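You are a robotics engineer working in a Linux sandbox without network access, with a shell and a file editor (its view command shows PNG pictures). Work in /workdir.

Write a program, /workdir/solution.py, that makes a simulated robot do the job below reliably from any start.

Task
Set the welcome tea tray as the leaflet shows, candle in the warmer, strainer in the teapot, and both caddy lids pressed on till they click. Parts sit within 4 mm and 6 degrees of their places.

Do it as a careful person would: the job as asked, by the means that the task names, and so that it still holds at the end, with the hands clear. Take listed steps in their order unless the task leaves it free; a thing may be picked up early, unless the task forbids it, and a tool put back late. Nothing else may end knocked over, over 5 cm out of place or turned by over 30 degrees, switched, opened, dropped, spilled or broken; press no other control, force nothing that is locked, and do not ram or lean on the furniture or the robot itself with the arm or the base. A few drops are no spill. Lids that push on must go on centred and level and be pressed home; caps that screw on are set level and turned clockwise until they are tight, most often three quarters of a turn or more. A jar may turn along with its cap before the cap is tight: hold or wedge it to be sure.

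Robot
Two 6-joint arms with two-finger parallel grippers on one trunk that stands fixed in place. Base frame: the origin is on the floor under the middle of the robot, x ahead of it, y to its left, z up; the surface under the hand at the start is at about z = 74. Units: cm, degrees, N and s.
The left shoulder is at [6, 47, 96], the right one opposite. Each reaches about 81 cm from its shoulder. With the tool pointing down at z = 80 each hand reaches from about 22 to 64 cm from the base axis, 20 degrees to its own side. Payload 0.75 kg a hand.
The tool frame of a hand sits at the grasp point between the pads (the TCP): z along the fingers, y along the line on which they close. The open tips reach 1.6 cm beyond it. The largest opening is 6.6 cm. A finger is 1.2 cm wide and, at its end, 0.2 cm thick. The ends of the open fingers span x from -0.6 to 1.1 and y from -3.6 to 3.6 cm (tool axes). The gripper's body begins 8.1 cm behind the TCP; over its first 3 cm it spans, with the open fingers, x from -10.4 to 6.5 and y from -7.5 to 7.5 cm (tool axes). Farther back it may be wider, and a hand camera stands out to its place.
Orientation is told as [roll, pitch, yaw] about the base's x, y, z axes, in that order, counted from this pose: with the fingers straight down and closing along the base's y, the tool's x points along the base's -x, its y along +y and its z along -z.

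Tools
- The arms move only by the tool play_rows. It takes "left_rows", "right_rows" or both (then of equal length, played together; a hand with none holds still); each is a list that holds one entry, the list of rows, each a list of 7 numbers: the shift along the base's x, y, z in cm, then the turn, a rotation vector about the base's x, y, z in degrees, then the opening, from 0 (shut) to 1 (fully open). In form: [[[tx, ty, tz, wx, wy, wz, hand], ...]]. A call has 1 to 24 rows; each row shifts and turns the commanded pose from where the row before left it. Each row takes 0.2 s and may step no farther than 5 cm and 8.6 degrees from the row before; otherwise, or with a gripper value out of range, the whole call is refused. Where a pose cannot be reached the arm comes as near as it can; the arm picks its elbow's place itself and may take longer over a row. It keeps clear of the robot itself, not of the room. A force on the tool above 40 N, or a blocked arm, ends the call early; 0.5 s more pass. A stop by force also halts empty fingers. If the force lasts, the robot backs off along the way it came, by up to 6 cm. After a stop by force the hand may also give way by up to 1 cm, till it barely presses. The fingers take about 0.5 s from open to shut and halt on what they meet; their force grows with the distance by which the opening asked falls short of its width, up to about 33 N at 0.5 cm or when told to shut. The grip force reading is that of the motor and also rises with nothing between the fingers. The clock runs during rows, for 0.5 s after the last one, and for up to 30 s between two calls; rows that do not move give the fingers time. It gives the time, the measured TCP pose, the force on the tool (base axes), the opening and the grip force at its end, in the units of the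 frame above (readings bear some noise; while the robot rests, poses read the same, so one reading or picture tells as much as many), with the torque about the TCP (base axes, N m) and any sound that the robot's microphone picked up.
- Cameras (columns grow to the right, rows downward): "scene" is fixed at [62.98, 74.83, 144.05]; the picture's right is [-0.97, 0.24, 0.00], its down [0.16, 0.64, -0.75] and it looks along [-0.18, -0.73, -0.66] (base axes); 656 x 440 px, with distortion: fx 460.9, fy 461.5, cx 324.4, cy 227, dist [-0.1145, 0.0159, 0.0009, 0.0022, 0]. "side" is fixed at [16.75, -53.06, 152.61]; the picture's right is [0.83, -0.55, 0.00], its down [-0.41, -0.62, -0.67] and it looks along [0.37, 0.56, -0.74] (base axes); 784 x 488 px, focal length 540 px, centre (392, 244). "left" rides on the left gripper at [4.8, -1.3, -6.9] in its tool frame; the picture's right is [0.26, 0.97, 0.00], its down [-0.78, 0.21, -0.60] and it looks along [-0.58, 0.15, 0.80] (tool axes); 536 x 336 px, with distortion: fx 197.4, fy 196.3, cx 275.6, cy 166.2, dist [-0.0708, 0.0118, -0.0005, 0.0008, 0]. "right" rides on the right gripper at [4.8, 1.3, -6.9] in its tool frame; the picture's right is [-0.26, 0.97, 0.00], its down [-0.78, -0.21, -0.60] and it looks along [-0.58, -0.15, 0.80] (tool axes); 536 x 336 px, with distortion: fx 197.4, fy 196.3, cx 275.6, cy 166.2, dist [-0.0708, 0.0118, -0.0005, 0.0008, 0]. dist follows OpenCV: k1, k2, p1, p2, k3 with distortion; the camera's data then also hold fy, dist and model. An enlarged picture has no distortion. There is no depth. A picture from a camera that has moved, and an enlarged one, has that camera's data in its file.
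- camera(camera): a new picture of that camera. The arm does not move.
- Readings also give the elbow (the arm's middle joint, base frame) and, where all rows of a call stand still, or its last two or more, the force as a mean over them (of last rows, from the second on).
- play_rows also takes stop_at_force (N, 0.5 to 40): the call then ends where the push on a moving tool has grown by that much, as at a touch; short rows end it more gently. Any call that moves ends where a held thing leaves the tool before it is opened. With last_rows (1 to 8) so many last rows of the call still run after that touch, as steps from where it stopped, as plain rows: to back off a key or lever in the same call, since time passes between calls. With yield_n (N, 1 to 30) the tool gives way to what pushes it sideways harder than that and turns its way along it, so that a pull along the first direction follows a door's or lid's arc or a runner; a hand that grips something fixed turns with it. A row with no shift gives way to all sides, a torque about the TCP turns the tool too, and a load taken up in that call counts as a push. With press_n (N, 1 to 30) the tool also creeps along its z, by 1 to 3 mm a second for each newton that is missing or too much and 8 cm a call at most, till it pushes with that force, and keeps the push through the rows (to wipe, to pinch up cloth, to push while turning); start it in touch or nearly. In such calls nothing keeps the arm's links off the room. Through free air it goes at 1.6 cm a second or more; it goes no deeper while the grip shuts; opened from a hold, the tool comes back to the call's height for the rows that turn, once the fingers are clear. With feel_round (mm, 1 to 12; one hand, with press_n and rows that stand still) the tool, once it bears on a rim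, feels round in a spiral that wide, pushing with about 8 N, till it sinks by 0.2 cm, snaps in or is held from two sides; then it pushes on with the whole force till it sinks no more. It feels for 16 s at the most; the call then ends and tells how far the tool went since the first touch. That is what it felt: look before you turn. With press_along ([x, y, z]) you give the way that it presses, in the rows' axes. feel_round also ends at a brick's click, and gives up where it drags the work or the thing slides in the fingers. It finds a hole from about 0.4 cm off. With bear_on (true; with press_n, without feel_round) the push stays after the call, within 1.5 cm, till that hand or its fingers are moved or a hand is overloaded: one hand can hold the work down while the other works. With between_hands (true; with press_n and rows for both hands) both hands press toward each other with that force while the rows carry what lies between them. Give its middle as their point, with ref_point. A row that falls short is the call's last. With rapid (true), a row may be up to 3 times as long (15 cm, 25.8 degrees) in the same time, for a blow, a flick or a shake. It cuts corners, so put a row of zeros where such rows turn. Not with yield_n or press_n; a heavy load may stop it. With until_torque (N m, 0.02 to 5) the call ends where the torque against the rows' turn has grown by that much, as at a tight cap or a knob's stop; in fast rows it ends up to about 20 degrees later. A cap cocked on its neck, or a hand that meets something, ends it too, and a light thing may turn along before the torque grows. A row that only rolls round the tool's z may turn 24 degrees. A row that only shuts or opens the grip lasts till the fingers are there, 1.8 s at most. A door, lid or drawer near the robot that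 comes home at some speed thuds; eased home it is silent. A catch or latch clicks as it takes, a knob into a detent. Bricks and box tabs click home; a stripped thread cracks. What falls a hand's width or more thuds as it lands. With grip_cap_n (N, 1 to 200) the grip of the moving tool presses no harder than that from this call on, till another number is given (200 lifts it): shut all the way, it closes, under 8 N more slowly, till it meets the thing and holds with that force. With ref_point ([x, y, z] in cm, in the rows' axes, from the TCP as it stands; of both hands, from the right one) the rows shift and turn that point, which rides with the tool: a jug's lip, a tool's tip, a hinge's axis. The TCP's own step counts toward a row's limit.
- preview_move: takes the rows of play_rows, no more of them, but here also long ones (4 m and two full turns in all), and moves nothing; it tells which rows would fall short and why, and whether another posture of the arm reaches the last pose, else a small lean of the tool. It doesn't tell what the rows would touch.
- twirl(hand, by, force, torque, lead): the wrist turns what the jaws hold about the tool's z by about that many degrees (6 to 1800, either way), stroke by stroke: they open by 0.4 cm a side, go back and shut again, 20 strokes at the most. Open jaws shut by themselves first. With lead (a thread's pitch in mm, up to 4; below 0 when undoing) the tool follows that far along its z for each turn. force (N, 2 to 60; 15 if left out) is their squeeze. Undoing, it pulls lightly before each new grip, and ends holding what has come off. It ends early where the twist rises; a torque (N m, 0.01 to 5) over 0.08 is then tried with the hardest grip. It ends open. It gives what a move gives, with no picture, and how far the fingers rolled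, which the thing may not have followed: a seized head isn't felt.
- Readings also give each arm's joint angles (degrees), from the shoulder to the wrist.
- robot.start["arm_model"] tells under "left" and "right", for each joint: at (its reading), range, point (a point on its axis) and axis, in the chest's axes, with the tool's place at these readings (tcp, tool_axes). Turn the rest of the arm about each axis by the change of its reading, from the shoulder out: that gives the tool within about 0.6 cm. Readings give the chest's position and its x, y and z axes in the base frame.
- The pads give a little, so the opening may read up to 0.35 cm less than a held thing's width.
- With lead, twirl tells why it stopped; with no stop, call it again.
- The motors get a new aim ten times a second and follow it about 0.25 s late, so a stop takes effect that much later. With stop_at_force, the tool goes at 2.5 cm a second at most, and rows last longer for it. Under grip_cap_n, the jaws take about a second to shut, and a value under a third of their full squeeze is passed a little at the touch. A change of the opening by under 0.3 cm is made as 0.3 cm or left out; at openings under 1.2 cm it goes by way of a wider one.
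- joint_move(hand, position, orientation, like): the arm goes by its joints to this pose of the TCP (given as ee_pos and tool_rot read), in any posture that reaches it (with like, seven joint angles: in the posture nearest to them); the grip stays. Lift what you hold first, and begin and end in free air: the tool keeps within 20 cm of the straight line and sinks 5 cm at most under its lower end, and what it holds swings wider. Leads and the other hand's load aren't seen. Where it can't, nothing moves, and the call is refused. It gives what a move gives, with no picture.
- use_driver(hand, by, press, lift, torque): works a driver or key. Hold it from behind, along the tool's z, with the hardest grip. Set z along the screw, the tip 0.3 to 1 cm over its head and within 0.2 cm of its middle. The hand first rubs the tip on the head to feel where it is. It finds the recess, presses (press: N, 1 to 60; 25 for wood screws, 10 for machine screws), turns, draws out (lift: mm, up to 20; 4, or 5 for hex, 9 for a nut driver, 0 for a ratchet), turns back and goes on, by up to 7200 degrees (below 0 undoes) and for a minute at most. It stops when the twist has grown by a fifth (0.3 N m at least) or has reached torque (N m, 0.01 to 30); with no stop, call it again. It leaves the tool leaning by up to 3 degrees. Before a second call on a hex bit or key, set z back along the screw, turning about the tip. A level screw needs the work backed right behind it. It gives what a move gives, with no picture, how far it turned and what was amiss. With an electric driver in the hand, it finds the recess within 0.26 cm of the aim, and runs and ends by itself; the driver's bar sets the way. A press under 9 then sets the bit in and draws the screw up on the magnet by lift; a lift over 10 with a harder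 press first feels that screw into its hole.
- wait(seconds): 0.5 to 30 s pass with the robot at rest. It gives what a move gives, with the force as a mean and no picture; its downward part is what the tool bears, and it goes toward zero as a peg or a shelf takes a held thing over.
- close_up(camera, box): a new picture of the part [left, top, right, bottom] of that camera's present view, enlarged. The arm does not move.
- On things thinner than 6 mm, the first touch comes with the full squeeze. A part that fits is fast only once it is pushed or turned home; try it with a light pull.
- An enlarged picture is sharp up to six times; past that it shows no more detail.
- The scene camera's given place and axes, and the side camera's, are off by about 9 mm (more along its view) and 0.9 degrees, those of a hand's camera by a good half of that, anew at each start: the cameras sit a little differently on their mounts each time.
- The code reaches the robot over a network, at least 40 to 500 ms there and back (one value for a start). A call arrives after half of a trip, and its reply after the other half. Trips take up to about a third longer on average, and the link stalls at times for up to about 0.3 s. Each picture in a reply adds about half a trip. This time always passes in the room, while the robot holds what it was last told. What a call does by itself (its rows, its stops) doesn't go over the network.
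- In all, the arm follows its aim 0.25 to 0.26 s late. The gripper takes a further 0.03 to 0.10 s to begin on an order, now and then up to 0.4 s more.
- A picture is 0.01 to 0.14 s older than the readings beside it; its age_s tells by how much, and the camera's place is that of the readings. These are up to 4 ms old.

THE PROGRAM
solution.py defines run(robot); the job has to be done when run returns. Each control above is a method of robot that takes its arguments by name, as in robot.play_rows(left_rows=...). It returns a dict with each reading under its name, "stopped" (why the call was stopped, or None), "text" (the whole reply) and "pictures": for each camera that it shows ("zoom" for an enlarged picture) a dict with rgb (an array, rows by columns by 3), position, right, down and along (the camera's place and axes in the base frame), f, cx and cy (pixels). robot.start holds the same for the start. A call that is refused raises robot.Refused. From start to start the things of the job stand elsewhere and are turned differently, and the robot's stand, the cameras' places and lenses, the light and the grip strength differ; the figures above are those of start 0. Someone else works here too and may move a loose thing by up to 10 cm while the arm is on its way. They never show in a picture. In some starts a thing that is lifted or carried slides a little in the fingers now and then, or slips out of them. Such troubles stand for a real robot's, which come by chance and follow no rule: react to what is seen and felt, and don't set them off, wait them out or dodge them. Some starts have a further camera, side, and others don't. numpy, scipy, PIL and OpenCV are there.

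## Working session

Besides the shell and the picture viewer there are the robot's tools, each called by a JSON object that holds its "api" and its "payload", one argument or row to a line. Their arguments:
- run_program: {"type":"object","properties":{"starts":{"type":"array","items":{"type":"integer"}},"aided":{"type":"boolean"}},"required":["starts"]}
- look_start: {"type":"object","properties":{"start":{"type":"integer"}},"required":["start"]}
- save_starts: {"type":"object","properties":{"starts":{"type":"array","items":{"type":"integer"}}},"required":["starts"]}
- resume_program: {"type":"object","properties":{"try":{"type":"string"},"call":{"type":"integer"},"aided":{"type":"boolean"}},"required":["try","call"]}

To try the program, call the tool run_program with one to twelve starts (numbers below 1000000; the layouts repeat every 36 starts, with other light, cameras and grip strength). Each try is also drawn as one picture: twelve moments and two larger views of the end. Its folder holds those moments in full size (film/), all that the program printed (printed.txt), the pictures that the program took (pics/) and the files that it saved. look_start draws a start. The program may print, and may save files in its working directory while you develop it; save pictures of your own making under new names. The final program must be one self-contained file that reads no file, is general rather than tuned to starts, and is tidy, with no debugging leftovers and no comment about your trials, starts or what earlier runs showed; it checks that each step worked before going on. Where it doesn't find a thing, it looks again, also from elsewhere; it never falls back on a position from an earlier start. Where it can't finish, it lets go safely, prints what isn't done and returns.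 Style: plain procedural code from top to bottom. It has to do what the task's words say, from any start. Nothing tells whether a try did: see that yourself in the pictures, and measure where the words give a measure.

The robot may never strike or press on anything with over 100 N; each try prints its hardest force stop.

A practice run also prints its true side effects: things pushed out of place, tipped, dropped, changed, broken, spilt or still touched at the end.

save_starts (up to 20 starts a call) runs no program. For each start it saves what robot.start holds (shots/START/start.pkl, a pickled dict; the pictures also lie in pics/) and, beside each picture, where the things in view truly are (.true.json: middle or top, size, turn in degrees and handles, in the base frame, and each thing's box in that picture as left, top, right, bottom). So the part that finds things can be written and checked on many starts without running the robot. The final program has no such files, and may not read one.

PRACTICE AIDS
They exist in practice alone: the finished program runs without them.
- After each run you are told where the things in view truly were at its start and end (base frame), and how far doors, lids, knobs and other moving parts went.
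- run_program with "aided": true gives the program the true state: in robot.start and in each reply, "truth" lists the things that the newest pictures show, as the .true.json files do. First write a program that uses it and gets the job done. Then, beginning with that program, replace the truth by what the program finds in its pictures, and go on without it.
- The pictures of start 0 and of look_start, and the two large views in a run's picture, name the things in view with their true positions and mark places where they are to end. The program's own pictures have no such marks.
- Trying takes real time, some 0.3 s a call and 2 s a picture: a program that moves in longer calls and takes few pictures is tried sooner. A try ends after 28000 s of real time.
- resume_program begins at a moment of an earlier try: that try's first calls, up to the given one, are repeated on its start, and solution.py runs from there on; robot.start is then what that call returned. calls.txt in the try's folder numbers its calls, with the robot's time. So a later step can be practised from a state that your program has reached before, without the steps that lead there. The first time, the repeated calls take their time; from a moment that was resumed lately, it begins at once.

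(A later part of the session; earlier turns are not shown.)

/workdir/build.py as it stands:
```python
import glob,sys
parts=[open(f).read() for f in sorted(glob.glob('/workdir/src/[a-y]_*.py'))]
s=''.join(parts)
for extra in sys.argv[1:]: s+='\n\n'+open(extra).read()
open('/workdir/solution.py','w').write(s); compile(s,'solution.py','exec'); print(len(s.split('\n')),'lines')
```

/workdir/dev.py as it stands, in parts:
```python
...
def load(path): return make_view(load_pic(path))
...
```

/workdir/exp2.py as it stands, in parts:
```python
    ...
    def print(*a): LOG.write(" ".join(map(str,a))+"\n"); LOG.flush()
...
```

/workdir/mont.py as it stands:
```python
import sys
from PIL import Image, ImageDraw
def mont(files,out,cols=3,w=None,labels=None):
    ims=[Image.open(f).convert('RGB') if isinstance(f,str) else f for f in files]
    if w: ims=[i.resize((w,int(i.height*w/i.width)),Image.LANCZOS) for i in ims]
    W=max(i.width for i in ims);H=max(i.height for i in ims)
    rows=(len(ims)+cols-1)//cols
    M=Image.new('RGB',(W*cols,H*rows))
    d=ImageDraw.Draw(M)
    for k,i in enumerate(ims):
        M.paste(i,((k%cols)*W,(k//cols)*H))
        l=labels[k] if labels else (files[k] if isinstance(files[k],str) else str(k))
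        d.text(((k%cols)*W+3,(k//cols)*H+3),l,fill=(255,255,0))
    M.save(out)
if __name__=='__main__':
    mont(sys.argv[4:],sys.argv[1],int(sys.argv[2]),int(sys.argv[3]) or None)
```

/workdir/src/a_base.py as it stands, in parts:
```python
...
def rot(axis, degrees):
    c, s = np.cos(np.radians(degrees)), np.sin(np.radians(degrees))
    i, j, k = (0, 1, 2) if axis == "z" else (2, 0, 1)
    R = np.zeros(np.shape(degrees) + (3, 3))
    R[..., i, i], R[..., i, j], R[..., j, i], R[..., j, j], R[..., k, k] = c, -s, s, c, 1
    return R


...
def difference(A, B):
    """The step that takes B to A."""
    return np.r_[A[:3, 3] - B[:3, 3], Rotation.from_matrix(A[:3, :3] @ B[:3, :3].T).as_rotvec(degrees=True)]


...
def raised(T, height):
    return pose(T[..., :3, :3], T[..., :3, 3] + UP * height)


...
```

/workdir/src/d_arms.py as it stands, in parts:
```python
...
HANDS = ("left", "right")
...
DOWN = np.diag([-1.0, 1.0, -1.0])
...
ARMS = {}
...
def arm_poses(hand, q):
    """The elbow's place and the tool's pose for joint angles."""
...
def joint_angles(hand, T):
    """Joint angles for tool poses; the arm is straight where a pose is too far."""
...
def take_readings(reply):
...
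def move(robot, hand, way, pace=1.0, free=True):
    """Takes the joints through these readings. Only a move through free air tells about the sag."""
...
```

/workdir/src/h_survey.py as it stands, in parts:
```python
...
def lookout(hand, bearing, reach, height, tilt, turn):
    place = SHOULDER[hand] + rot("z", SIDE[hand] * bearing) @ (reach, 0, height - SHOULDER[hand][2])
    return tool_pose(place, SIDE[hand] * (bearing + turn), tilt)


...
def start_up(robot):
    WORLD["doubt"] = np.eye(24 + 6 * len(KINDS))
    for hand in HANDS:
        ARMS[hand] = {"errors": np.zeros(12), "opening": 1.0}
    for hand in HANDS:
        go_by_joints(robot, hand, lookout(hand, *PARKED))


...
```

```bash
cd /workdir; cat > exp4.py <<'EOF'
import json, time, pickle
def run(robot):
    start_up(robot)
    D=[]
    base={"left":joint_angles("left",lookout("left",15,50,95,10,0)),"right":joint_angles("right",lookout("right",20,68,95,35,0))}
    for h in HANDS: move(robot,h,[base[h]])
    base={h:ARMS[h]["aim"].copy() for h in HANDS}
    cur={h:base[h].copy() for h in HANDS}
    def go(offs,tag):
        rows={h:[] for h in HANDS}
        for o in offs:
            for h in HANDS:
                n=base[h]+o*np.array([1,1,-1,1,1,1])
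                rows[h].append(difference(arm_poses(h,n)[1],arm_poses(h,cur[h])[1]).tolist()+[1.0]); cur[h]=n
        r=take_readings(robot.play_rows(left_rows=[rows["left"]],right_rows=[rows["right"]]))
        D.append(dict(tag=tag,t=r["t"],**{h:dict(aim=cur[h].copy(),q=ARMS[h]["q"].copy(),raw=r[h+"_joint angles"],f=r[h+"_contact_force"]) for h in HANDS}))
    go([-1,-2,-3],"pre"); go([-2,-1,0],"pre")
    go([0],"rest"); go([0]*5,"rest")
    for o in np.arange(.05,.6,.05): go([o],"up")
    for o in np.arange(.45,-2.6,-.1): go([o],"down")
    go([o]*10,"rest")
    for o in np.arange(-2.3,1,.25): go([o],"up2")
    for k in range(3):
        go([1,2],"pre"); go([1,0,-.5,-.7,-.8],"repeat")
    for k in range(2):
        go([1,2],"pre"); go([1,0,-.8],"repeat fast")
    for c in (0,.1,.2,.1,-.2):
        go([c+a*s for a in (1.3,1.0,.8,.6,.4,.2) for s in (1,1,-1,-1)][:23]+[c],"dither")
    pickle.dump(D,open("D.pkl","wb"))
EOF
python3 build.py exp4.py
```

```text
1072 lines
```

{"api": "run_program", "payload": {
  "starts": [1,5]
}}

```text
start 1: the program ran to its end; ended at 105 s after 80 calls; force stops 0; side effects: none; picture: runs/010_start1/film.png
truly, at the start (base frame, cm): welcome tea tray middle [50.8, 6.0, 75.0], turned -90.0 degrees; teapot warmer middle [33.1, 34.7, 76.1], turned -159.0 degrees; warmer candle middle [36.4, 20.9, 74.8], turned 91.0 degrees; steel warmer ring middle [47.3, 30.7, 74.8], turned 91.0 degrees; green teapot middle [59.8, 30.7, 77.7], turned 87.0 degrees; tea strainer middle [31.8, 12.7, 76.5], turned -59.0 degrees; teapot lid middle [37.4, -13.8, 75.5], turned -166.0 degrees; white tea cup middle [54.3, -17.1, 76.6], turned 14.0 degrees; white tea cup middle [63.3, -25.2, 76.6], turned -171.0 degrees;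 milk portion middle [34.5, -5.9, 75.2], turned 132.0 degrees; milk portion middle [43.3, -21.6, 75.2], turned 2.0 degrees; green tea caddy middle [65.8, -2.6, 77.0], turned -97.0 degrees; red tea caddy middle [36.5, -22.1, 77.0], turned -44.0 degrees; caddy lid middle [45.9, -15.4, 74.8], turned -91.0 degrees; caddy lid middle [63.2, -15.4, 74.8], turned -41.0 degrees; thin red candle middle [39.3, -39.0, 77.9], turned 90.0 degrees
truly, at the end (base frame, cm): welcome tea tray middle [50.8, 6.0, 75.0], turned -90.0 degrees; teapot warmer middle [33.1, 34.7, 76.1], turned -159.0 degrees; warmer candle middle [36.4, 20.9, 74.8], turned 91.0 degrees; steel warmer ring middle [47.3, 30.7, 74.8], turned 91.0 degrees; green teapot middle [59.8, 30.7, 77.7], turned 87.0 degrees; tea strainer middle [31.8, 12.7, 76.5], turned -59.0 degrees; teapot lid middle [37.4, -13.8, 75.5], turned -166.0 degrees; white tea cup middle [54.3, -17.1, 76.6], turned 14.0 degrees; white tea cup middle [63.3, -25.2, 76.6], turned -171.0 degrees; milk portion middle [34.5, -5.9, 75.2], turned 132.0 degrees; milk portion middle [43.3, -21.6, 75.2], turned 2.0 degrees; green tea caddy middle [65.8, -2.6, 77.0], turned -97.0 degrees; red tea caddy middle [36.5, -22.1, 77.0], turned -44.0 degrees; caddy lid middle [45.9, -15.4, 74.8], turned -91.0 degrees; caddy lid middle [63.2, -15.4, 74.8], turned -41.0 degrees; leaf sprig middle [52.3, 47.0, 76.4], turned -96.0 degrees

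start 5: the program ran to its end; ended at 99 s after 80 calls; force stops 0; side effects: none; picture: runs/010_start5/film.png
truly, at the start (base frame, cm): welcome tea tray middle [55.6, 13.0, 75.0], turned -87.0 degrees; teapot warmer middle [37.1, 36.0, 76.1], turned 116.0 degrees; warmer candle middle [36.5, 25.2, 74.8], turned -136.0 degrees; steel warmer ring middle [52.1, 35.6, 74.8], turned 176.0 degrees; green teapot middle [64.3, 37.6, 77.7], turned 90.0 degrees; tea strainer middle [35.9, 15.2, 76.5], turned 73.0 degrees; teapot lid middle [35.6, 5.6, 75.5], turned -32.0 degrees; white tea cup middle [72.7, -16.8, 76.6], turned -6.0 degrees; white tea cup middle [57.3, -23.0, 76.6], turned 115.0 degrees; milk portion middle [36.0, -3.9, 75.2], turned -113.0 degrees; milk portion middle [71.6, 16.8, 75.2], turned 137.0 degrees; green tea caddy middle [41.5, -12.9, 77.0], turned 23.0 degrees; red tea caddy middle [55.0, -11.2, 77.0], turned -26.0 degrees; caddy lid middle [65.5, -26.5, 74.8], turned -94.0 degrees; caddy lid middle [63.1, -10.0, 74.8], turned -98.0 degrees; leaf sprig middle [45.3, 52.0, 76.4], turned -90.0 degrees
truly, at the end (base frame, cm): welcome tea tray middle [55.6, 13.0, 75.0], turned -87.0 degrees; teapot warmer middle [37.1, 36.0, 76.1], turned 116.0 degrees; warmer candle middle [36.5, 25.2, 74.8], turned -136.0 degrees; steel warmer ring middle [52.1, 35.6, 74.8], turned 176.0 degrees; green teapot middle [64.3, 37.6, 77.7], turned 90.0 degrees; tea strainer middle [35.9, 15.2, 76.5], turned 73.0 degrees; teapot lid middle [35.6, 5.6, 75.5], turned -32.0 degrees; white tea cup middle [72.7, -16.8, 76.6], turned -6.0 degrees; white tea cup middle [57.3, -23.0, 76.6], turned 115.0 degrees; milk portion middle [36.0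, -3.9, 75.2], turned -113.0 degrees; milk portion middle [71.6, 16.8, 75.2], turned 137.0 degrees; green tea caddy middle [41.5, -12.9, 77.0], turned 23.0 degrees; red tea caddy middle [55.0, -11.2, 77.0], turned -26.0 degrees; caddy lid middle [65.5, -26.5, 74.8], turned -94.0 degrees; caddy lid middle [63.1, -10.0, 74.8], turned -98.0 degrees; brass finial middle [64.8, -34.0, 77.1], turned 90.0 degrees
```

```bash
cd /workdir; cat > an4.py <<'EOF'
import pickle,sys,numpy as np
np.set_printoptions(precision=2,suppress=True,linewidth=220,floatmode='fixed')
D=pickle.load(open(sys.argv[1],'rb'))
b={h:D[1][h] for h in("left","right")}
for d in D:
    print("%-8s %5.1f %5.2f"%(d['tag'][:8],d['t'],(d['left']['aim']-b['left']['aim'])[0]),*[str((d[h]['q']-b[h]['aim'])*[1,1,-1,1,1,1]) for h in b])
EOF
python3 an4.py runs/010_start1/D.pkl
```

```text
pre       10.9 -3.00 [-2.72 -1.16 -3.13 -2.89 -2.78 -2.81] [-2.89  0.07 -2.05 -2.68 -2.19 -2.86]
pre       12.1  0.00 [-0.42  0.55 -0.98 -0.01  0.05 -0.38] [-0.24  0.48 -1.46  0.12 -0.11 -0.57]
rest      12.9  0.00 [-0.40  0.59 -0.87  0.03  0.13 -0.39] [-0.25  0.54 -1.35  0.22 -0.09 -0.57]
rest      14.5  0.00 [-0.40  0.64 -0.75  0.03  0.22 -0.38] [-0.24  0.57 -1.28  0.22 -0.07 -0.57]
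up        15.3  0.05 [-0.38  0.64 -0.73  0.02  0.22 -0.37] [-0.23  0.57 -1.27  0.20 -0.07 -0.50]
up        16.2  0.10 [-0.36  0.64 -0.72  0.02  0.22 -0.27] [-0.20  0.57 -1.27  0.22 -0.17 -0.31]
up        17.0  0.15 [-0.25  0.66 -0.76  0.02  0.15 -0.16] [-0.11  0.59 -1.26  0.20 -0.19 -0.18]
up        17.8  0.20 [-0.22  0.70 -0.71  0.01  0.16 -0.09] [-0.08  0.59 -1.27  0.20 -0.28 -0.17]
up        18.6  0.25 [ 0.01  0.73 -0.66  0.04  0.16  0.11] [ 0.01  0.58 -1.29  0.10 -0.27  0.00]
up        19.4  0.30 [ 0.01  0.82 -0.65  0.04  0.14  0.12] [ 0.02  0.60 -1.28  0.31 -0.18  0.02]
up        20.3  0.35 [ 0.08  0.83 -0.65  0.03  0.13  0.24] [ 0.04  0.60 -1.28  0.38 -0.18  0.11]
up        21.1  0.40 [ 0.16  0.83 -0.64  0.02  0.13  0.34] [ 0.08  0.60 -1.30  0.41 -0.25  0.11]
up        21.9  0.45 [ 0.16  1.04 -0.44  0.38  0.62  0.32] [ 0.16  0.64 -1.28  0.42 -0.25  0.23]
up        22.7  0.50 [ 0.16  1.04 -0.42  0.41  0.62  0.32] [ 0.28  0.65 -1.26  0.31 -0.27  0.41]
up        23.5  0.55 [ 0.16  1.06 -0.36  0.42  0.65  0.32] [ 0.31  1.23 -0.54  0.52  0.72  0.50]
down      24.4  0.45 [ 0.17  1.10 -0.33  0.42  0.64  0.32] [ 0.31  1.29 -0.48  0.52  0.72  0.51]
down      25.2  0.35 [ 0.20  1.15 -0.26  0.33  0.62  0.34] [ 0.32  1.35 -0.35  0.52  0.81  0.51]
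down      26.0  0.25 [ 0.20  1.15 -0.24  0.33  0.62  0.35] [ 0.31  1.34 -0.36  0.20  0.82  0.51]
down      26.8  0.15 [ 0.20  1.15 -0.25  0.33  0.55  0.34] [ 0.31  1.38 -0.05  0.20  1.09  0.51]
down      27.7  0.05 [ 0.19  1.14 -0.25  0.33  0.52  0.34] [ 0.31  1.32 -0.27 -0.08  0.25  0.51]
down      28.5 -0.05 [ 0.18  1.13 -0.25  0.04 -0.07  0.24] [ 0.26  1.36 -0.24 -0.09  0.30  0.43]
down      29.3 -0.15 [ 0.15  1.16 -0.34 -0.02 -0.19  0.20] [ 0.11  1.35 -0.24 -0.17  0.40  0.25]
down      30.1 -0.25 [ 0.13  1.09 -0.38 -0.48 -0.07  0.23] [-0.01  1.36 -0.24 -0.18  0.40  0.09]
down      30.9 -0.35 [ 0.01  1.09 -0.45 -0.49 -0.08  0.02] [-0.05  1.28 -1.09 -0.29 -0.47  0.01]
down      31.7 -0.45 [-0.10  1.07 -0.45 -0.49 -0.06 -0.08] [-0.22  1.28 -1.08 -0.30 -0.48 -0.16]
down      32.7 -0.55 [-0.23  1.07 -0.46 -0.48 -0.06 -0.29] [-0.28  1.26 -1.13 -0.40 -0.51 -0.29]
down      33.5 -0.65 [-0.30  1.06 -0.87 -0.80 -0.56 -0.37] [-0.37  1.24 -1.15 -0.48 -0.49 -0.48]
down      34.3 -0.75 [-0.40  1.02 -0.93 -0.79 -0.57 -0.47] [-0.50  1.23 -1.14 -0.49 -0.49 -0.58]
down      35.1 -0.85 [-0.48  1.03 -0.93 -0.79 -0.58 -0.60] [-0.60  1.11 -1.75 -0.48 -1.12 -0.80]
down      35.9 -0.95 [-0.53  0.87 -1.01 -1.09 -0.61 -0.67] [-0.68  1.12 -1.70 -0.56 -0.57 -0.97]
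down      36.8 -1.05 [-0.70  0.81 -1.04 -1.07 -0.57 -0.86] [-0.90  1.00 -1.86 -0.70 -0.90 -1.19]
down      37.6 -1.15 [-0.87  0.83 -1.01 -1.08 -0.59 -1.09] [-0.91  0.73 -2.34 -0.91 -1.50 -1.20]
down      38.4 -1.25 [-1.14  0.61 -1.26 -1.01 -1.00 -1.48] [-0.98  0.62 -2.37 -0.91 -1.62 -1.31]
down      39.2 -1.35 [-1.17  0.48 -1.45 -1.25 -1.18 -1.59] [-1.15  0.59 -2.36 -0.91 -1.59 -1.49]
down      40.0 -1.45 [-1.18  0.37 -1.44 -1.28 -1.18 -1.59] [-1.30  0.58 -2.36 -1.18 -1.29 -1.67]
down      40.8 -1.55 [-1.28  0.26 -1.61 -1.57 -1.32 -1.68] [-1.31  0.56 -2.32 -1.30 -1.32 -1.61]
down      41.6 -1.65 [-1.39  0.28 -1.65 -1.58 -1.39 -1.68] [-1.46  0.57 -1.64 -1.29 -0.71 -1.79]
down      42.6 -1.75 [-1.44  0.07 -1.77 -1.69 -1.38 -1.68] [-1.61  0.37 -2.24 -1.68 -1.72 -1.88]
down      43.5 -1.85 [-1.54 -0.00 -1.86 -1.88 -1.48 -1.79] [-1.62  0.32 -2.39 -1.77 -1.88 -1.86]
down      44.5 -1.95 [-1.70 -0.04 -1.85 -1.89 -1.46 -1.97] [-1.81  0.07 -2.68 -1.68 -1.66 -1.89]
down      45.3 -2.05 [-1.84 -0.02 -1.86 -1.89 -1.47 -2.18] [-1.82  0.08 -2.63 -1.80 -1.92 -1.89]
down      46.1 -2.15 [-1.92 -0.05 -1.89 -2.09 -1.45 -2.22] [-2.01  0.06 -2.66 -1.78 -1.99 -2.10]
down      47.1 -2.25 [-2.07 -0.32 -2.05 -2.30 -1.78 -2.36] [-2.11 -0.03 -2.74 -1.79 -2.11 -2.28]
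down      47.9 -2.35 [-2.06 -0.46 -2.23 -2.41 -2.06 -2.27] [-2.12 -0.04 -2.75 -2.29 -2.19 -2.29]
down      48.7 -2.45 [-2.19 -0.51 -2.32 -2.39 -2.12 -2.28] [-2.14 -0.36 -3.05 -2.29 -2.38 -2.38]
down      49.7 -2.55 [-2.31 -0.65 -2.36 -2.60 -2.09 -2.29] [-2.36 -0.36 -3.04 -2.32 -2.29 -2.60]
rest      52.4 -2.55 [-2.33 -0.72 -2.45 -2.61 -2.09 -2.30] [-2.39 -0.44 -3.05 -2.30 -2.30 -2.61]
up2       53.4 -2.30 [-2.32 -0.73 -2.46 -2.40 -2.07 -2.29] [-2.40 -0.42 -2.98 -2.29 -1.87 -2.60]
up2       54.2 -2.05 [-2.31 -0.75 -2.44 -1.98 -1.69 -2.19] [-2.35 -0.47 -3.01 -1.98 -2.11 -2.56]
up2       55.0 -1.80 [-2.24 -0.78 -2.45 -1.88 -1.66 -2.18] [-2.04 -0.51 -3.07 -1.81 -2.18 -2.19]
up2       55.8 -1.55 [-1.88 -0.75 -1.89 -1.86 -0.97 -1.77] [-1.88 -0.47 -2.96 -1.59 -1.60 -1.99]
up2       56.6 -1.30 [-1.70 -0.73 -1.86 -1.47 -1.28 -1.56] [-1.59 -0.52 -3.03 -1.48 -1.73 -1.52]
up2       57.5 -1.05 [-1.52 -0.64 -1.85 -1.09 -0.97 -1.36] [-1.32 -0.46 -2.54 -1.30 -1.19 -1.11]
up2       58.3 -0.80 [-1.10 -0.52 -1.84 -1.10 -1.01 -0.89] [-1.09 -0.46 -2.54 -1.09 -1.21 -0.87]
up2       59.1 -0.55 [-0.92 -0.04 -1.45 -0.79 -0.59 -0.71] [-0.81 -0.10 -1.77 -0.60 -0.40 -0.81]
up2       59.9 -0.30 [-0.53  0.35 -0.84 -0.56  0.14 -0.34] [-0.48  0.29 -1.27 -0.51  0.01 -0.48]
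up2       60.9 -0.05 [-0.20  0.44 -0.76 -0.56  0.16  0.03] [-0.22  0.69 -0.76 -0.38  0.51 -0.24]
up2       61.8  0.20 [-0.14  0.78 -0.36 -0.27  0.73  0.14] [-0.05  0.98 -0.56 -0.10  0.61  0.03]
up2       62.6  0.45 [-0.04  0.88 -0.26  0.48  0.80  0.21] [ 0.24  0.96 -0.57  0.31  0.43  0.40]
up2       63.4  0.70 [ 0.31  1.08 -0.20  0.50  0.79  0.48] [ 0.37  0.94 -0.86  0.90  0.12  0.41]
up2       64.2  0.95 [0.61 1.54 0.34 0.72 1.36 0.89] [ 0.70  1.16 -0.77  0.92  0.64  0.82]
pre       65.4  2.00 [1.86 2.45 1.05 1.68 2.13 1.83] [1.90 2.21 0.22 1.70 1.92 1.61]
repeat    67.1 -0.80 [-0.39  1.13 -0.55 -0.86 -0.27 -0.50] [-0.43  1.28 -1.56 -0.70 -0.89 -0.48]
pre       68.2  2.00 [1.83 2.39 0.96 1.71 1.91 1.72] [1.85 2.54 0.87 1.89 2.19 1.71]
repeat    69.8 -0.80 [-0.40  1.37 -0.12 -0.78  0.09 -0.41] [-0.60  1.63 -0.69 -0.46 -0.08 -0.87]
pre       71.1  2.00 [2.00 2.30 1.03 1.49 2.04 2.20] [1.99 2.38 0.54 1.93 1.90 1.72]
repeat    72.7 -0.80 [-0.33  1.10 -0.65 -0.89 -0.38 -0.67] [-0.61  1.46 -0.98 -0.37 -0.27 -0.86]
pre       73.8  2.00 [1.95 2.27 0.85 1.71 1.92 1.92] [1.81 2.35 0.46 2.20 2.12 1.20]
repeat f  75.2 -0.80 [-0.39  1.14 -0.62 -0.82 -0.38 -0.30] [-0.79  1.42 -1.28 -0.40 -0.78 -0.97]
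pre       76.3  2.00 [1.74 2.36 0.92 1.82 1.86 1.61] [1.87 2.78 1.56 2.13 2.69 1.33]
repeat f  77.5 -0.80 [-0.46  1.08 -0.78 -0.88 -0.63 -0.38] [-0.58  1.75 -0.55 -0.65  0.02 -0.58]
dither    82.9  0.00 [-0.16  1.25 -0.17 -0.19  0.25 -0.17] [-0.13  1.19 -1.15  0.21  0.18 -0.28]
dither    88.3  0.10 [-0.03  1.02 -0.36 -0.09  0.54 -0.18] [ 0.05  1.24 -0.21  0.21  0.29  0.02]
dither    93.9  0.20 [ 0.15  1.36 -0.25  0.30  0.41  0.03] [ 0.18  1.65 -1.05  0.09 -0.19  0.31]
dither    99.3  0.10 [ 0.15  1.21 -0.09 -0.26  0.45  0.04] [-0.03  0.90 -0.74  0.23  0.27 -0.07]
dither   104.7 -0.20 [-0.37  1.05 -0.34 -0.22  0.21 -0.37] [-0.21  1.49 -0.68 -0.31  0.02 -0.01]
```

```bash
cd /workdir; cat > an4b.py <<'EOF'
from dev import *
np.set_printoptions(precision=2,suppress=True,linewidth=220,floatmode='fixed')
D=pickle.load(open(sys.argv[1],'rb')); h=sys.argv[2]
b=D[1][h]; print(b['aim'])
for d in D[:64]:
    raw=np.delete(np.array(d[h]['raw']),2)
    A=arm_poses(h,d[h]['aim'])[1]; Q=arm_poses(h,d[h]['q'])[1]
    print("%-5s %5.2f"%(d['tag'][:5],(d[h]['aim']-b['aim'])[0]),raw-d[h]['aim'],A[:3,3],difference(Q,A),d[h]['f'])
EOF
python3 an4b.py runs/010_start5/D.pkl right
```

```text
[20.12 48.47 39.86 -0.20 54.93  0.50]
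pre   -3.00 [ 0.08  2.43 -0.06  0.30  0.47  0.10] [ 71.60 -27.71  98.29] [-0.16  0.13 -2.99 -0.48  2.92 -0.04] [19.5, 5.5, 1.2]
pre    0.00 [-0.22  0.53  1.34 -0.00 -0.13 -0.30] [ 70.24 -23.53  96.25] [-0.25 -0.34 -1.53 -0.75  1.57  0.04] [-15.0, -6.1, -2.5]
rest   0.00 [-0.22  0.53  1.24 -0.00 -0.13 -0.20] [ 70.24 -23.53  96.25] [-0.24 -0.33 -1.51 -0.70  1.55 -0.03] [-15.1, -5.4, -2.3]
rest   0.00 [-0.22  0.53  1.24 -0.00 -0.13 -0.20] [ 70.24 -23.53  96.25] [-0.23 -0.32 -1.50 -0.67  1.54 -0.02] [-13.9, -6.3, -0.2]
up     0.05 [-0.27  0.48  1.29 -0.05 -0.18 -0.25] [ 70.21 -23.46  96.22] [-0.20 -0.39 -1.47 -0.71  1.47 -0.06] [-6.6, -2.4, 0.3]
up     0.10 [-0.22  0.83  1.04 -0.10 -0.23 -0.10] [ 70.18 -23.39  96.19] [-0.12 -0.41 -1.67 -0.71  1.52 -0.21] [-16.7, -6.0, -2.6]
up     0.15 [-0.27  0.78  1.09 -0.15 -0.28 -0.15] [ 70.16 -23.32  96.15] [-0.09 -0.47 -1.64 -0.77  1.44 -0.21] [-6.4, -3.5, -1.2]
up     0.20 [-0.22  0.73  1.14 -0.30 -0.33  0.00] [ 70.13 -23.25  96.12] [-0.10 -0.43 -1.60 -0.78  1.37 -0.28] [-4.8, -2.5, 0.0]
up     0.25 [-0.27  0.68  1.19  0.25 -0.38 -0.15] [ 70.10 -23.18  96.09] [-0.13 -0.35 -1.58 -0.37  1.48 -0.18] [2.0, 1.1, 1.4]
up     0.30 [-0.32  0.63  1.24  0.20 -0.43 -0.20] [ 70.08 -23.11  96.05] [-0.11 -0.41 -1.55 -0.43  1.42 -0.18] [1.7, 1.2, 2.4]
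up     0.35 [-0.37  0.58  1.29  0.15 -0.18 -0.25] [ 70.05 -23.04  96.02] [-0.17 -0.51 -1.59 -0.59  1.63 -0.19] [-14.3, -5.7, -1.6]
up     0.40 [-0.42  0.63  1.24 -0.00 -0.03 -0.20] [ 70.02 -22.98  95.98] [-0.16 -0.59 -1.58 -0.70  1.68 -0.28] [-16.2, -7.0, -2.0]
up     0.45 [-0.37  0.78  0.89 -0.15  0.02 -0.05] [ 70.00 -22.91  95.95] [-0.11 -0.53 -1.55 -0.75  1.57 -0.33] [-16.4, -7.1, -2.6]
up     0.50 [-0.32  0.73  0.94 -0.20 -0.03  0.00] [ 69.97 -22.84  95.92] [-0.12 -0.51 -1.49 -0.75  1.50 -0.35] [-6.3, -3.1, -0.3]
up     0.55 [-0.27  0.68  0.99 -0.35 -0.18  0.15] [ 69.94 -22.77  95.88] [-0.09 -0.46 -1.45 -0.77  1.31 -0.39] [-2.0, -2.5, 0.7]
down   0.45 [-0.17  0.78  0.89 -0.25 -0.08  0.25] [ 70.00 -22.91  95.95] [-0.15 -0.31 -1.53 -0.65  1.47 -0.37] [-6.2, -3.1, 0.2]
down   0.35 [-0.07  0.98  0.39 -0.15  0.42  0.35] [ 70.05 -23.04  96.02] [-0.22 -0.17 -1.48 -0.55  1.73 -0.34] [-15.6, -5.3, -1.7]
down   0.25 [0.03 1.08 0.39 0.15 0.52 0.35] [ 70.10 -23.18  96.09] [-0.29  0.01 -1.55 -0.34  1.91 -0.21] [-5.1, -1.2, -0.3]
down   0.15 [ 0.13  1.08  0.59 -0.15 -0.08  0.35] [ 70.16 -23.32  96.15] [-0.19  0.08 -1.66 -0.47  1.48 -0.14] [7.7, 2.8, 2.4]
down   0.05 [ 0.23  1.18  0.49 -0.05  0.02  0.45] [ 70.21 -23.46  96.22] [-0.25  0.22 -1.75 -0.36  1.66 -0.12] [8.7, 3.3, 3.1]
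down  -0.05 [0.33 1.38 0.29 0.05 0.22 0.25] [ 70.26 -23.60  96.29] [-0.31  0.32 -1.85 -0.45  1.86  0.11] [-5.6, -0.9, -1.2]
down  -0.15 [0.33 1.48 0.19 0.25 0.42 0.15] [ 70.31 -23.74  96.35] [-0.33  0.31 -1.93 -0.41  2.06  0.16] [-1.2, 0.0, -0.1]
down  -0.25 [0.33 1.58 0.19 0.15 0.42 0.15] [ 70.36 -23.88  96.42] [-0.34  0.40 -1.98 -0.49  2.04  0.27] [7.2, 2.4, 1.4]
down  -0.35 [ 0.23  1.58  0.49  0.25  0.22 -0.05] [ 70.41 -24.01  96.49] [-0.35  0.27 -2.27 -0.58  2.28  0.29] [7.0, 3.9, 0.6]
down  -0.45 [ 0.23  1.68  0.39  0.35  0.42 -0.05] [ 70.46 -24.15  96.56] [-0.37  0.28 -2.37 -0.53  2.48  0.28] [1.1, 0.7, -1.3]
down  -0.55 [ 0.33  1.78  1.19  0.05 -0.58  0.05] [ 70.51 -24.29  96.62] [-0.34  0.30 -2.82 -0.75  2.29  0.29] [14.5, 5.5, 0.5]
down  -0.65 [ 0.43  1.88  1.09  0.05 -0.28  0.15] [ 70.56 -24.43  96.69] [-0.42  0.39 -2.91 -0.73  2.58  0.26] [4.9, 2.0, -1.2]
down  -0.75 [ 0.33  1.98  0.99  0.25 -0.18 -0.05] [ 70.61 -24.57  96.76] [-0.40  0.33 -2.96 -0.72  2.68  0.34] [10.7, 4.9, -0.4]
down  -0.85 [ 0.33  1.98  0.99  0.35 -0.18 -0.15] [ 70.66 -24.71  96.83] [-0.41  0.34 -3.00 -0.68  2.76  0.40] [16.0, 5.8, 0.1]
down  -0.95 [ 0.43  2.08  0.89  0.05 -0.08 -0.05] [ 70.71 -24.85  96.89] [-0.42  0.38 -3.06 -0.94  2.75  0.43] [8.9, 3.7, -2.0]
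down  -1.05 [0.33 2.08 0.79 0.15 0.22 0.05] [ 70.76 -24.99  96.96] [-0.46  0.33 -3.12 -0.86  3.03  0.31] [7.8, 2.3, -2.4]
down  -1.15 [ 0.23  1.78  1.29  0.25 -0.38  0.05] [ 70.80 -25.13  97.03] [-0.38  0.24 -2.98 -0.60  2.66  0.19] [18.6, 6.4, 1.0]
down  -1.25 [ 0.33  1.88  1.19  0.35 -0.28 -0.05] [ 70.85 -25.27  97.10] [-0.44  0.37 -3.02 -0.59  2.80  0.35] [2.5, 1.1, -2.1]
down  -1.35 [ 0.33  1.98  0.69  0.15  0.42 -0.05] [ 70.90 -25.41  97.16] [-0.45  0.29 -2.88 -0.86  2.96  0.33] [-4.3, -0.5, -4.0]
down  -1.45 [0.33 2.08 0.39 0.25 0.62 0.05] [ 70.94 -25.54  97.23] [-0.43  0.29 -2.88 -0.73  3.07  0.22] [-5.1, -0.7, -3.2]
down  -1.55 [ 0.33  2.18  0.39  0.05  0.12 -0.05] [ 70.99 -25.68  97.30] [-0.29  0.37 -2.82 -0.83  2.53  0.39] [17.0, 6.9, 1.9]
down  -1.65 [ 0.33  2.18  0.29  0.05  0.22 -0.05] [ 71.03 -25.82  97.37] [-0.31  0.38 -2.87 -0.84  2.64  0.40] [10.5, 4.6, -0.7]
down  -1.75 [ 0.13  2.28  0.19  0.25  0.32 -0.25] [ 71.08 -25.96  97.43] [-0.25  0.22 -2.95 -0.79  2.76  0.36] [8.7, 3.7, -1.2]
down  -1.85 [ 0.23  2.38  0.19 -0.05  0.42 -0.05] [ 71.12 -26.10  97.50] [-0.24  0.19 -2.97 -1.01  2.74  0.26] [18.0, 7.2, 0.9]
down  -1.95 [ 0.33  2.48  0.09 -0.05  0.52  0.05] [ 71.16 -26.24  97.57] [-0.28  0.32 -3.03 -0.96  2.86  0.27] [15.5, 5.5, 0.0]
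down  -2.05 [ 0.23  2.28  0.29  0.25  0.22 -0.05] [ 71.21 -26.38  97.64] [-0.27  0.30 -2.98 -0.65  2.81  0.27] [19.0, 7.1, 1.3]
down  -2.15 [ 0.23  2.28  0.39  0.45  0.22 -0.25] [ 71.25 -26.52  97.71] [-0.29  0.32 -3.01 -0.61  2.87  0.41] [16.2, 6.1, 0.9]
down  -2.25 [ 0.33  2.38  0.29  0.25  0.42 -0.15] [ 71.29 -26.66  97.78] [-0.31  0.35 -3.05 -0.78  2.94  0.40] [10.6, 5.3, -1.6]
down  -2.35 [ 0.33  2.48  0.19  0.35  0.52 -0.05] [ 71.33 -26.80  97.84] [-0.31  0.35 -3.08 -0.65  3.05  0.29] [11.2, 3.7, -2.2]
down  -2.45 [ 0.33  2.18  0.49 -0.25  0.12  0.15] [ 71.38 -26.94  97.91] [-0.25  0.26 -2.93 -1.01  2.60  0.20] [19.0, 6.1, 0.3]
down  -2.55 [ 0.23  2.18  0.59  0.15  0.12 -0.15] [ 71.42 -27.08  97.98] [-0.26  0.23 -2.99 -0.79  2.75  0.31] [19.2, 6.1, 0.6]
rest  -2.55 [ 0.23  2.08  0.69  0.05  0.12 -0.15] [ 71.42 -27.08  97.98] [-0.27  0.18 -2.95 -0.87  2.72  0.28] [16.8, 5.2, 0.0]
up2   -2.30 [-0.02  1.83  1.04  0.10 -0.23 -0.30] [ 71.31 -26.73  97.81] [-0.19 -0.09 -2.80 -0.82  2.44  0.18] [16.0, 5.4, -0.2]
up2   -2.05 [-0.27  1.58  1.19  0.35 -0.18 -0.55] [ 71.21 -26.38  97.64] [-0.20 -0.33 -2.67 -0.76  2.51  0.12] [-2.9, -0.6, -3.3]
up2   -1.80 [-0.32  1.33  1.44 -0.00 -0.43 -0.30] [ 71.10 -26.03  97.47] [-0.15 -0.48 -2.49 -0.93  2.17 -0.08] [1.5, 0.1, -1.3]
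up2   -1.55 [-0.27  1.08  1.09 -0.05  0.12 -0.15] [ 70.99 -25.68  97.30] [-0.22 -0.45 -2.06 -0.83  2.16 -0.19] [-11.0, -4.4, -3.5]
up2   -1.30 [-0.42  0.83  1.34 -0.00 -0.13 -0.10] [ 70.87 -25.34  97.13] [-0.19 -0.53 -1.87 -0.68  1.90 -0.31] [-10.5, -4.5, -1.8]
up2   -1.05 [-0.47  0.58  0.99  0.15  0.32 -0.15] [ 70.76 -24.99  96.96] [-0.20 -0.60 -1.44 -0.53  1.84 -0.36] [-14.5, -5.5, -1.0]
up2   -0.80 [-0.22  0.73  0.74 -0.00  0.37 -0.30] [ 70.64 -24.64  96.79] [-0.21 -0.36 -1.41 -0.77  1.66 -0.01] [-16.4, -5.8, -2.3]
up2   -0.55 [-0.27  0.48  0.99 -0.15  0.02 -0.05] [ 70.51 -24.29  96.62] [-0.15 -0.45 -1.27 -0.68  1.35 -0.23] [-7.7, -3.6, 0.1]
up2   -0.30 [-0.32  0.23  1.24  0.30 -0.23 -0.10] [ 70.39 -23.94  96.45] [-0.17 -0.39 -1.14 -0.21  1.29 -0.25] [-4.0, -2.5, 0.5]
up2   -0.05 [-0.27  0.48  1.19  0.05 -0.08 -0.35] [ 70.26 -23.60  96.29] [-0.20 -0.43 -1.41 -0.67  1.49 -0.04] [-16.4, -6.0, -2.1]
up2    0.20 [-0.32  0.33  1.44 -0.20 -0.33 -0.20] [ 70.13 -23.25  96.12] [-0.15 -0.49 -1.28 -0.73  1.21 -0.18] [-10.1, -4.5, -0.2]
up2    0.45 [-0.37  0.68  0.89 -0.15  0.32 -0.35] [ 70.00 -22.91  95.95] [-0.19 -0.53 -1.49 -0.95  1.68 -0.08] [-15.0, -6.6, -2.5]
up2    0.70 [-0.22  0.73  0.74 -0.20  0.27  0.00] [ 69.86 -22.56  95.78] [-0.16 -0.43 -1.42 -0.79  1.54 -0.25] [-13.2, -4.7, -0.9]
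up2    0.95 [-0.37  0.48  1.09  0.15 -0.28 -0.25] [ 69.72 -22.22  95.62] [-0.06 -0.51 -1.19 -0.40  1.15 -0.23] [-0.7, -0.8, 1.0]
pre    2.00 [-0.32  0.73  0.94  0.20  0.07 -0.50] [ 69.11 -20.78  94.92] [-0.19 -0.41 -1.51 -0.75  1.57  0.13] [-16.7, -6.9, -1.5]
repea -0.80 [0.28 2.23 0.44 0.20 0.07 0.10] [ 70.64 -24.64  96.79] [-0.34  0.36 -2.97 -0.64  2.73  0.23] [16.7, 7.7, 0.3]
pre    2.00 [-0.02  0.53  1.34 -0.20 -0.03 -0.40] [ 69.11 -20.78  94.92] [-0.33 -0.23 -1.56 -1.06  1.54  0.29] [-16.2, -6.8, -2.8]
```

```bash
cd /workdir; cat > exp5.py <<'EOF'
import json, time, pickle
def run(robot):
    start_up(robot)
    D=[]; h="right"
    T0=lookout(h,25,58,95,15,0)
    move(robot,h,[joint_angles(h,T0)])
    def rec(tag,r):
        take_readings(r); D.append(dict(tag=tag,t=r["t"],q=ARMS[h]["q"].copy(),T=ARMS[h]["read"].copy(),f=r[h+"_contact_force"],m=r[h+"_torque"],stopped=r["stopped"],text=r["text"]))
    def rows(R,**o): return robot.play_rows(right_rows=[[list(map(float,x))+[1.0] for x in R]],**o)
    Z=[0]*6
    for tag,f in [("tiny",lambda s:rows([[0,0,.002*s,0,0,0]])),
                  ("0.2mm",lambda s:rows([[0,0,.02*s,0,0,0]])),
                  ("1mm",lambda s:rows([[0,0,.1*s,0,0,0]])),
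                  ("1mm+0",lambda s:rows([[0,0,.1*s,0,0,0],Z,Z])),
                  ("1mm/5",lambda s:rows([[0,0,.02*s,0,0,0]]*5)),
                  ("1mm force",lambda s:rows([[0,0,.1*s,0,0,0]],stop_at_force=35)),
                  ("1mm yield",lambda s:rows([[0,0,.1*s,0,0,0]],yield_n=30)),
                  ("1mm rapid",lambda s:rows([[0,0,.1*s,0,0,0]],rapid=True)),
                  ("3cm",lambda s:rows([[0,0,1*s,0,0,0]]*3+[Z])),
                  ("3cm force",lambda s:rows([[0,0,1*s,0,0,0]]*3+[Z],stop_at_force=35)),
                  ("3cm slow",lambda s:rows([[0,0,.25*s,0,0,0]]*12+[Z])),
                  ]:
        for k in range(12):
            try: rec(tag,f(1-2*(k%2)))
            except robot.Refused as e: print(tag,e); break
    for k in range(12):
        T=raised(T0,3*(1-k%2)); q=joint_angles(h,T)
        rec("joint",robot.joint_move(hand=h,position=T[:3,3].tolist(),orientation=Rotation.from_matrix(T[:3,:3]@DOWN).as_euler("xyz",degrees=True).tolist(),like=np.insert(q,2,0).tolist()))
    for k in range(4):
        rec("press",rows([Z]*3,press_n=5,press_along=[0,0,-1]))
        T=raised(T0,3); q=joint_angles(h,T)
        rec("back",robot.joint_move(hand=h,position=T[:3,3].tolist(),orientation=Rotation.from_matrix(T[:3,:3]@DOWN).as_euler("xyz",degrees=True).tolist(),like=np.insert(q,2,0).tolist()))
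    pickle.dump(D,open("D.pkl","wb"))
EOF
python3 build.py exp5.py
```

```text
1076 lines
```

{"api": "run_program", "payload": {
  "starts": [1]
}}

```text
start 1: the program ran to its end; ended at 199 s after 155 calls; force stops 0; side effects: none; picture: runs/011_start1/film.png
truly, at the start (base frame, cm): welcome tea tray middle [50.8, 6.0, 75.0], turned -90.0 degrees; teapot warmer middle [33.1, 34.7, 76.1], turned -159.0 degrees; warmer candle middle [36.4, 20.9, 74.8], turned 91.0 degrees; steel warmer ring middle [47.3, 30.7, 74.8], turned 91.0 degrees; green teapot middle [59.8, 30.7, 77.7], turned 87.0 degrees; tea strainer middle [31.8, 12.7, 76.5], turned -59.0 degrees; teapot lid middle [37.4, -13.8, 75.5], turned -166.0 degrees; white tea cup middle [54.3, -17.1, 76.6], turned 14.0 degrees; white tea cup middle [63.3, -25.2, 76.6], turned -171.0 degrees; milk portion middle [34.5, -5.9, 75.2], turned 132.0 degrees; milk portion middle [43.3, -21.6, 75.2], turned 2.0 degrees; green tea caddy middle [65.8, -2.6, 77.0], turned -97.0 degrees; red tea caddy middle [36.5, -22.1, 77.0], turned -44.0 degrees; caddy lid middle [45.9, -15.4, 74.8], turned -91.0 degrees; caddy lid middle [63.2, -15.4, 74.8], turned -41.0 degrees; thin red candle middle [39.3, -39.0, 77.9], turned 90.0 degrees
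truly, at the end (base frame, cm): welcome tea tray middle [50.8, 6.0, 75.0], turned -90.0 degrees; teapot warmer middle [33.1, 34.7, 76.1], turned -159.0 degrees; warmer candle middle [36.4, 20.9, 74.8], turned 91.0 degrees; steel warmer ring middle [47.3, 30.7, 74.8], turned 91.0 degrees; green teapot middle [59.8, 30.7, 77.7], turned 87.0 degrees; tea strainer middle [31.8, 12.7, 76.5], turned -59.0 degrees; teapot lid middle [37.4, -13.8, 75.5], turned -166.0 degrees; white tea cup middle [54.3, -17.1, 76.6], turned 14.0 degrees; white tea cup middle [63.3, -25.2, 76.6], turned -171.0 degrees; milk portion middle [34.5, -5.9, 75.2], turned 132.0 degrees; milk portion middle [43.3, -21.6, 75.2], turned 2.0 degrees; green tea caddy middle [65.8, -2.6, 77.0], turned -97.0 degrees; red tea caddy middle [36.5, -22.1, 77.0], turned -44.0 degrees; caddy lid middle [45.9, -15.4, 74.8], turned -91.0 degrees; caddy lid middle [63.2, -15.4, 74.8], turned -41.0 degrees; thin red candle middle [54.3, -39.0, 77.9], turned 90.0 degrees
```

```bash
cd /workdir; cat > an5.py <<'EOF'
from dev import *
np.set_printoptions(precision=2,suppress=True,linewidth=220,floatmode='fixed')
D=pickle.load(open(sys.argv[1],'rb'))
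tags=list(dict.fromkeys(d['tag'] for d in D))
R=rot('z',25).T
for t in tags:
    E=[d for d in D if d['tag']==t]
    P=np.array([np.r_[R@difference(d['T'],D[0]['T'])[:3],R@difference(d['T'],D[0]['T'])[3:]] for d in E]); Q=np.array([d['q'] for d in E])
    print(t,'dt %.1f'%((E[-1]['t']-E[0]['t'])/(len(E)-1)),set(str(d['stopped']) for d in E))
    for k in (0,1): print('    mean',P[2+k::2].mean(0),'sd',P[2+k::2].std(0),'q sd',Q[2+k::2].std(0),'f sd',np.std([d['f'] for d in E[2+k::2]],0))
print([d for d in D if d['tag']=='press'][0]['text'][:1500])
EOF
python3 an5.py runs/011_start1/D.pkl
```

```text
tiny dt 0.8 {'None'}
    mean [ 0.07  0.03  0.06  0.00 -0.08  0.00] sd [0.03 0.01 0.02 0.00 0.04 0.00] q sd [0.01 0.02 0.06 0.00 0.02 0.03] f sd [1.44 0.28 0.62]
    mean [ 0.08  0.03  0.06  0.00 -0.10  0.00] sd [0.02 0.01 0.01 0.00 0.06 0.00] q sd [0.01 0.03 0.06 0.00 0.03 0.03] f sd [1.64 0.45 0.21]
0.2mm dt 0.8 {'None'}
    mean [ 0.15  0.07  0.06 -0.09 -0.24  0.07] sd [0.03 0.01 0.00 0.00 0.05 0.00] q sd [0.02 0.01 0.01 0.01 0.06 0.01] f sd [3.09 1.50 0.74]
    mean [ 0.15  0.08  0.06 -0.09 -0.24  0.07] sd [0.03 0.01 0.01 0.00 0.05 0.00] q sd [0.01 0.01 0.01 0.01 0.06 0.01] f sd [2.87 1.35 0.53]
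1mm dt 0.8 {'None'}
    mean [ 0.16  0.10  0.06 -0.10 -0.12  0.07] sd [0.02 0.01 0.01 0.00 0.04 0.00] q sd [0.01 0.03 0.06 0.00 0.02 0.00] f sd [1.99 1.09 0.87]
    mean [ 0.17  0.10  0.07 -0.09 -0.16  0.07] sd [0.01 0.00 0.01 0.00 0.05 0.00] q sd [0.00 0.03 0.06 0.00 0.05 0.00] f sd [0.63 0.44 0.42]
1mm+0 dt 1.2 {'None'}
    mean [ 0.20  0.12  0.05 -0.09 -0.18  0.07] sd [0.02 0.01 0.00 0.00 0.04 0.00] q sd [0.01 0.03 0.05 0.00 0.06 0.00] f sd [3.24 1.65 0.60]
    mean [ 0.21  0.12  0.05 -0.09 -0.22  0.09] sd [0.02 0.01 0.01 0.00 0.04 0.04] q sd [0.01 0.03 0.04 0.00 0.04 0.01] f sd [2.29 1.13 0.94]
1mm/5 dt 1.6 {'None'}
    mean [ 0.23  0.15 -0.02 -0.09 -0.16  0.17] sd [0.01 0.01 0.02 0.00 0.05 0.00] q sd [0.00 0.02 0.01 0.00 0.03 0.00] f sd [3.29 1.69 0.89]
    mean [ 0.24  0.15 -0.02 -0.09 -0.18  0.17] sd [0.00 0.00 0.01 0.00 0.04 0.00] q sd [0.00 0.01 0.01 0.00 0.03 0.00] f sd [0.98 0.64 0.43]
1mm force dt 0.8 {'None'}
    mean [ 0.22  0.17 -0.07 -0.10 -0.08  0.17] sd [0.01 0.01 0.01 0.00 0.04 0.00] q sd [0.00 0.02 0.02 0.00 0.06 0.00] f sd [0.60 0.62 0.47]
    mean [ 0.22  0.17 -0.07 -0.10 -0.08  0.17] sd [0.01 0.01 0.01 0.00 0.04 0.00] q sd [0.00 0.02 0.02 0.00 0.06 0.00] f sd [2.64 0.86 1.20]
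1mm yield dt 0.8 {'None'}
    mean [ 0.24  0.18 -0.06 -0.09 -0.16  0.17] sd [0.02 0.00 0.00 0.00 0.05 0.00] q sd [0.00 0.00 0.01 0.00 0.04 0.00] f sd [1.40 0.88 0.37]
    mean [ 0.25  0.17 -0.06 -0.09 -0.20  0.17] sd [0.01 0.00 0.00 0.00 0.00 0.00] q sd [0.00 0.01 0.00 0.00 0.00 0.00] f sd [0.58 0.48 0.58]
1mm rapid dt 0.8 {'None'}
    mean [ 0.24  0.17 -0.08 -0.10 -0.10  0.17] sd [0.02 0.00 0.01 0.00 0.06 0.00] q sd [0.00 0.01 0.01 0.00 0.07 0.00] f sd [3.38 1.58 1.10]
    mean [ 0.25  0.17 -0.07 -0.09 -0.14  0.17] sd [0.02 0.00 0.00 0.00 0.05 0.00] q sd [0.00 0.01 0.01 0.00 0.07 0.00] f sd [1.47 0.50 0.74]
3cm dt 1.4 {'None'}
    mean [ 0.21  0.17  2.52 -0.10  0.34  0.11] sd [0.07 0.01 0.15 0.00 0.17 0.05] q sd [0.01 0.02 0.26 0.00 0.07 0.02] f sd [1.72 1.06 0.23]
    mean [ 0.41  0.15  0.17 -0.09 -0.48  0.17] sd [0.05 0.00 0.11 0.00 0.12 0.00] q sd [0.00 0.01 0.18 0.00 0.11 0.00] f sd [1.28 0.83 0.29]
3cm force dt 2.0 {'None'}
    mean [ 0.19  0.17  2.39 -0.10  0.46  0.17] sd [0.02 0.00 0.08 0.00 0.05 0.00] q sd [0.00 0.01 0.14 0.00 0.10 0.00] f sd [0.97 0.54 0.56]
    mean [ 0.40  0.16  0.07 -0.09 -0.44  0.17] sd [0.05 0.01 0.14 0.00 0.12 0.00] q sd [0.01 0.02 0.29 0.00 0.17 0.00] f sd [1.15 0.92 0.41]
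3cm slow dt 3.2 {'None'}
    mean [ 0.20  0.16  2.47 -0.10  0.42  0.17] sd [0.05 0.01 0.16 0.00 0.16 0.00] q sd [0.01 0.01 0.27 0.00 0.12 0.00] f sd [1.52 0.79 0.43]
    mean [ 0.42  0.15  0.18 -0.09 -0.52  0.17] sd [0.05 0.00 0.12 0.00 0.13 0.00] q sd [0.00 0.02 0.22 0.00 0.10 0.00] f sd [1.35 1.02 0.54]
joint dt 0.9 {'None'}
    mean [-0.35  0.26  1.33  0.27  2.00  0.07] sd [0.02 0.01 0.06 0.00 0.06 0.00] q sd [0.00 0.01 0.10 0.00 0.06 0.00] f sd [0.31 0.72 0.24]
    mean [-0.12  0.24 -0.67  0.28  0.94  0.06] sd [0.01 0.01 0.04 0.00 0.05 0.04] q sd [0.01 0.01 0.07 0.00 0.04 0.01] f sd [0.48 0.48 0.32]
press dt 2.1 {'None'}
    mean [-0.08  0.21  1.38  0.28  1.20 -0.13] sd [0.00 0.00 0.00 0.00 0.00 0.00] q sd [0.00 0.00 0.00 0.00 0.00 0.00] f sd [0.00 0.00 0.00]
    mean [-0.08  0.19  1.30  0.28  1.20 -0.23] sd [0.00 0.00 0.00 0.00 0.00 0.00] q sd [0.00 0.00 0.00 0.00 0.00 0.00] f sd [0.00 0.00 0.00]
back dt 2.1 {'None'}
    mean [-0.38  0.20  1.42  0.27  2.20 -0.13] sd [0.00 0.00 0.00 0.00 0.00 0.00] q sd [0.00 0.00 0.00 0.00 0.00 0.00] f sd [0.00 0.00 0.00]
    mean [-0.38  0.18  1.45  0.27  2.10 -0.23] sd [0.00 0.00 0.00 0.00 0.00 0.00] q sd [0.00 0.00 0.00 0.00 0.00 0.00] f sd [0.00 0.00 0.00]
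t: 192.2
left_ee_pos: [37.88, 47.0, 101.44]
left_tool_rot: [0.2, 11.0, 0.1]
left_contact_force: [0.2, -0.2, 0.0]
left_mean force: [0.14, -0.3, 0.17]
left_torque: [0.0, -0.01, 0.01]
left_width: 6.6
left_grip_force: 0.1
left_joint angles: [0.1, 0.3, 0.0, 99.2, -0.2, 91.6, 0.1]
left_elbow: [12.1, 46.99, 125.98]
right_ee_pos: [58.41, -22.47, 93.51]
right_tool_rot: [-0.1, -14.2, 25.4]
right_contact_force: [2.1, 0.1, 2.7]
right_mean force: [2.55, 1.14, 3.33]
right_torque: [0.01, 0.1, 0.06]
right_width: 6.6
right_grip_force: 0.0
right_joint angles: [25.1, 38.0, 0.0, 58.0, 0.0, 70.0, -0.3]
right_elbow: [27.0, -37.2, 116.0]
right joints allow a turn about the tool's z of: [170.0, -170.0]
chest position: [0.02, 0.01, 96.0]
chest axes: [[1.0, 0.0, 0.0], [0.0, 1.0, 0.0], [0.0, 0.0, 1.0]]
```

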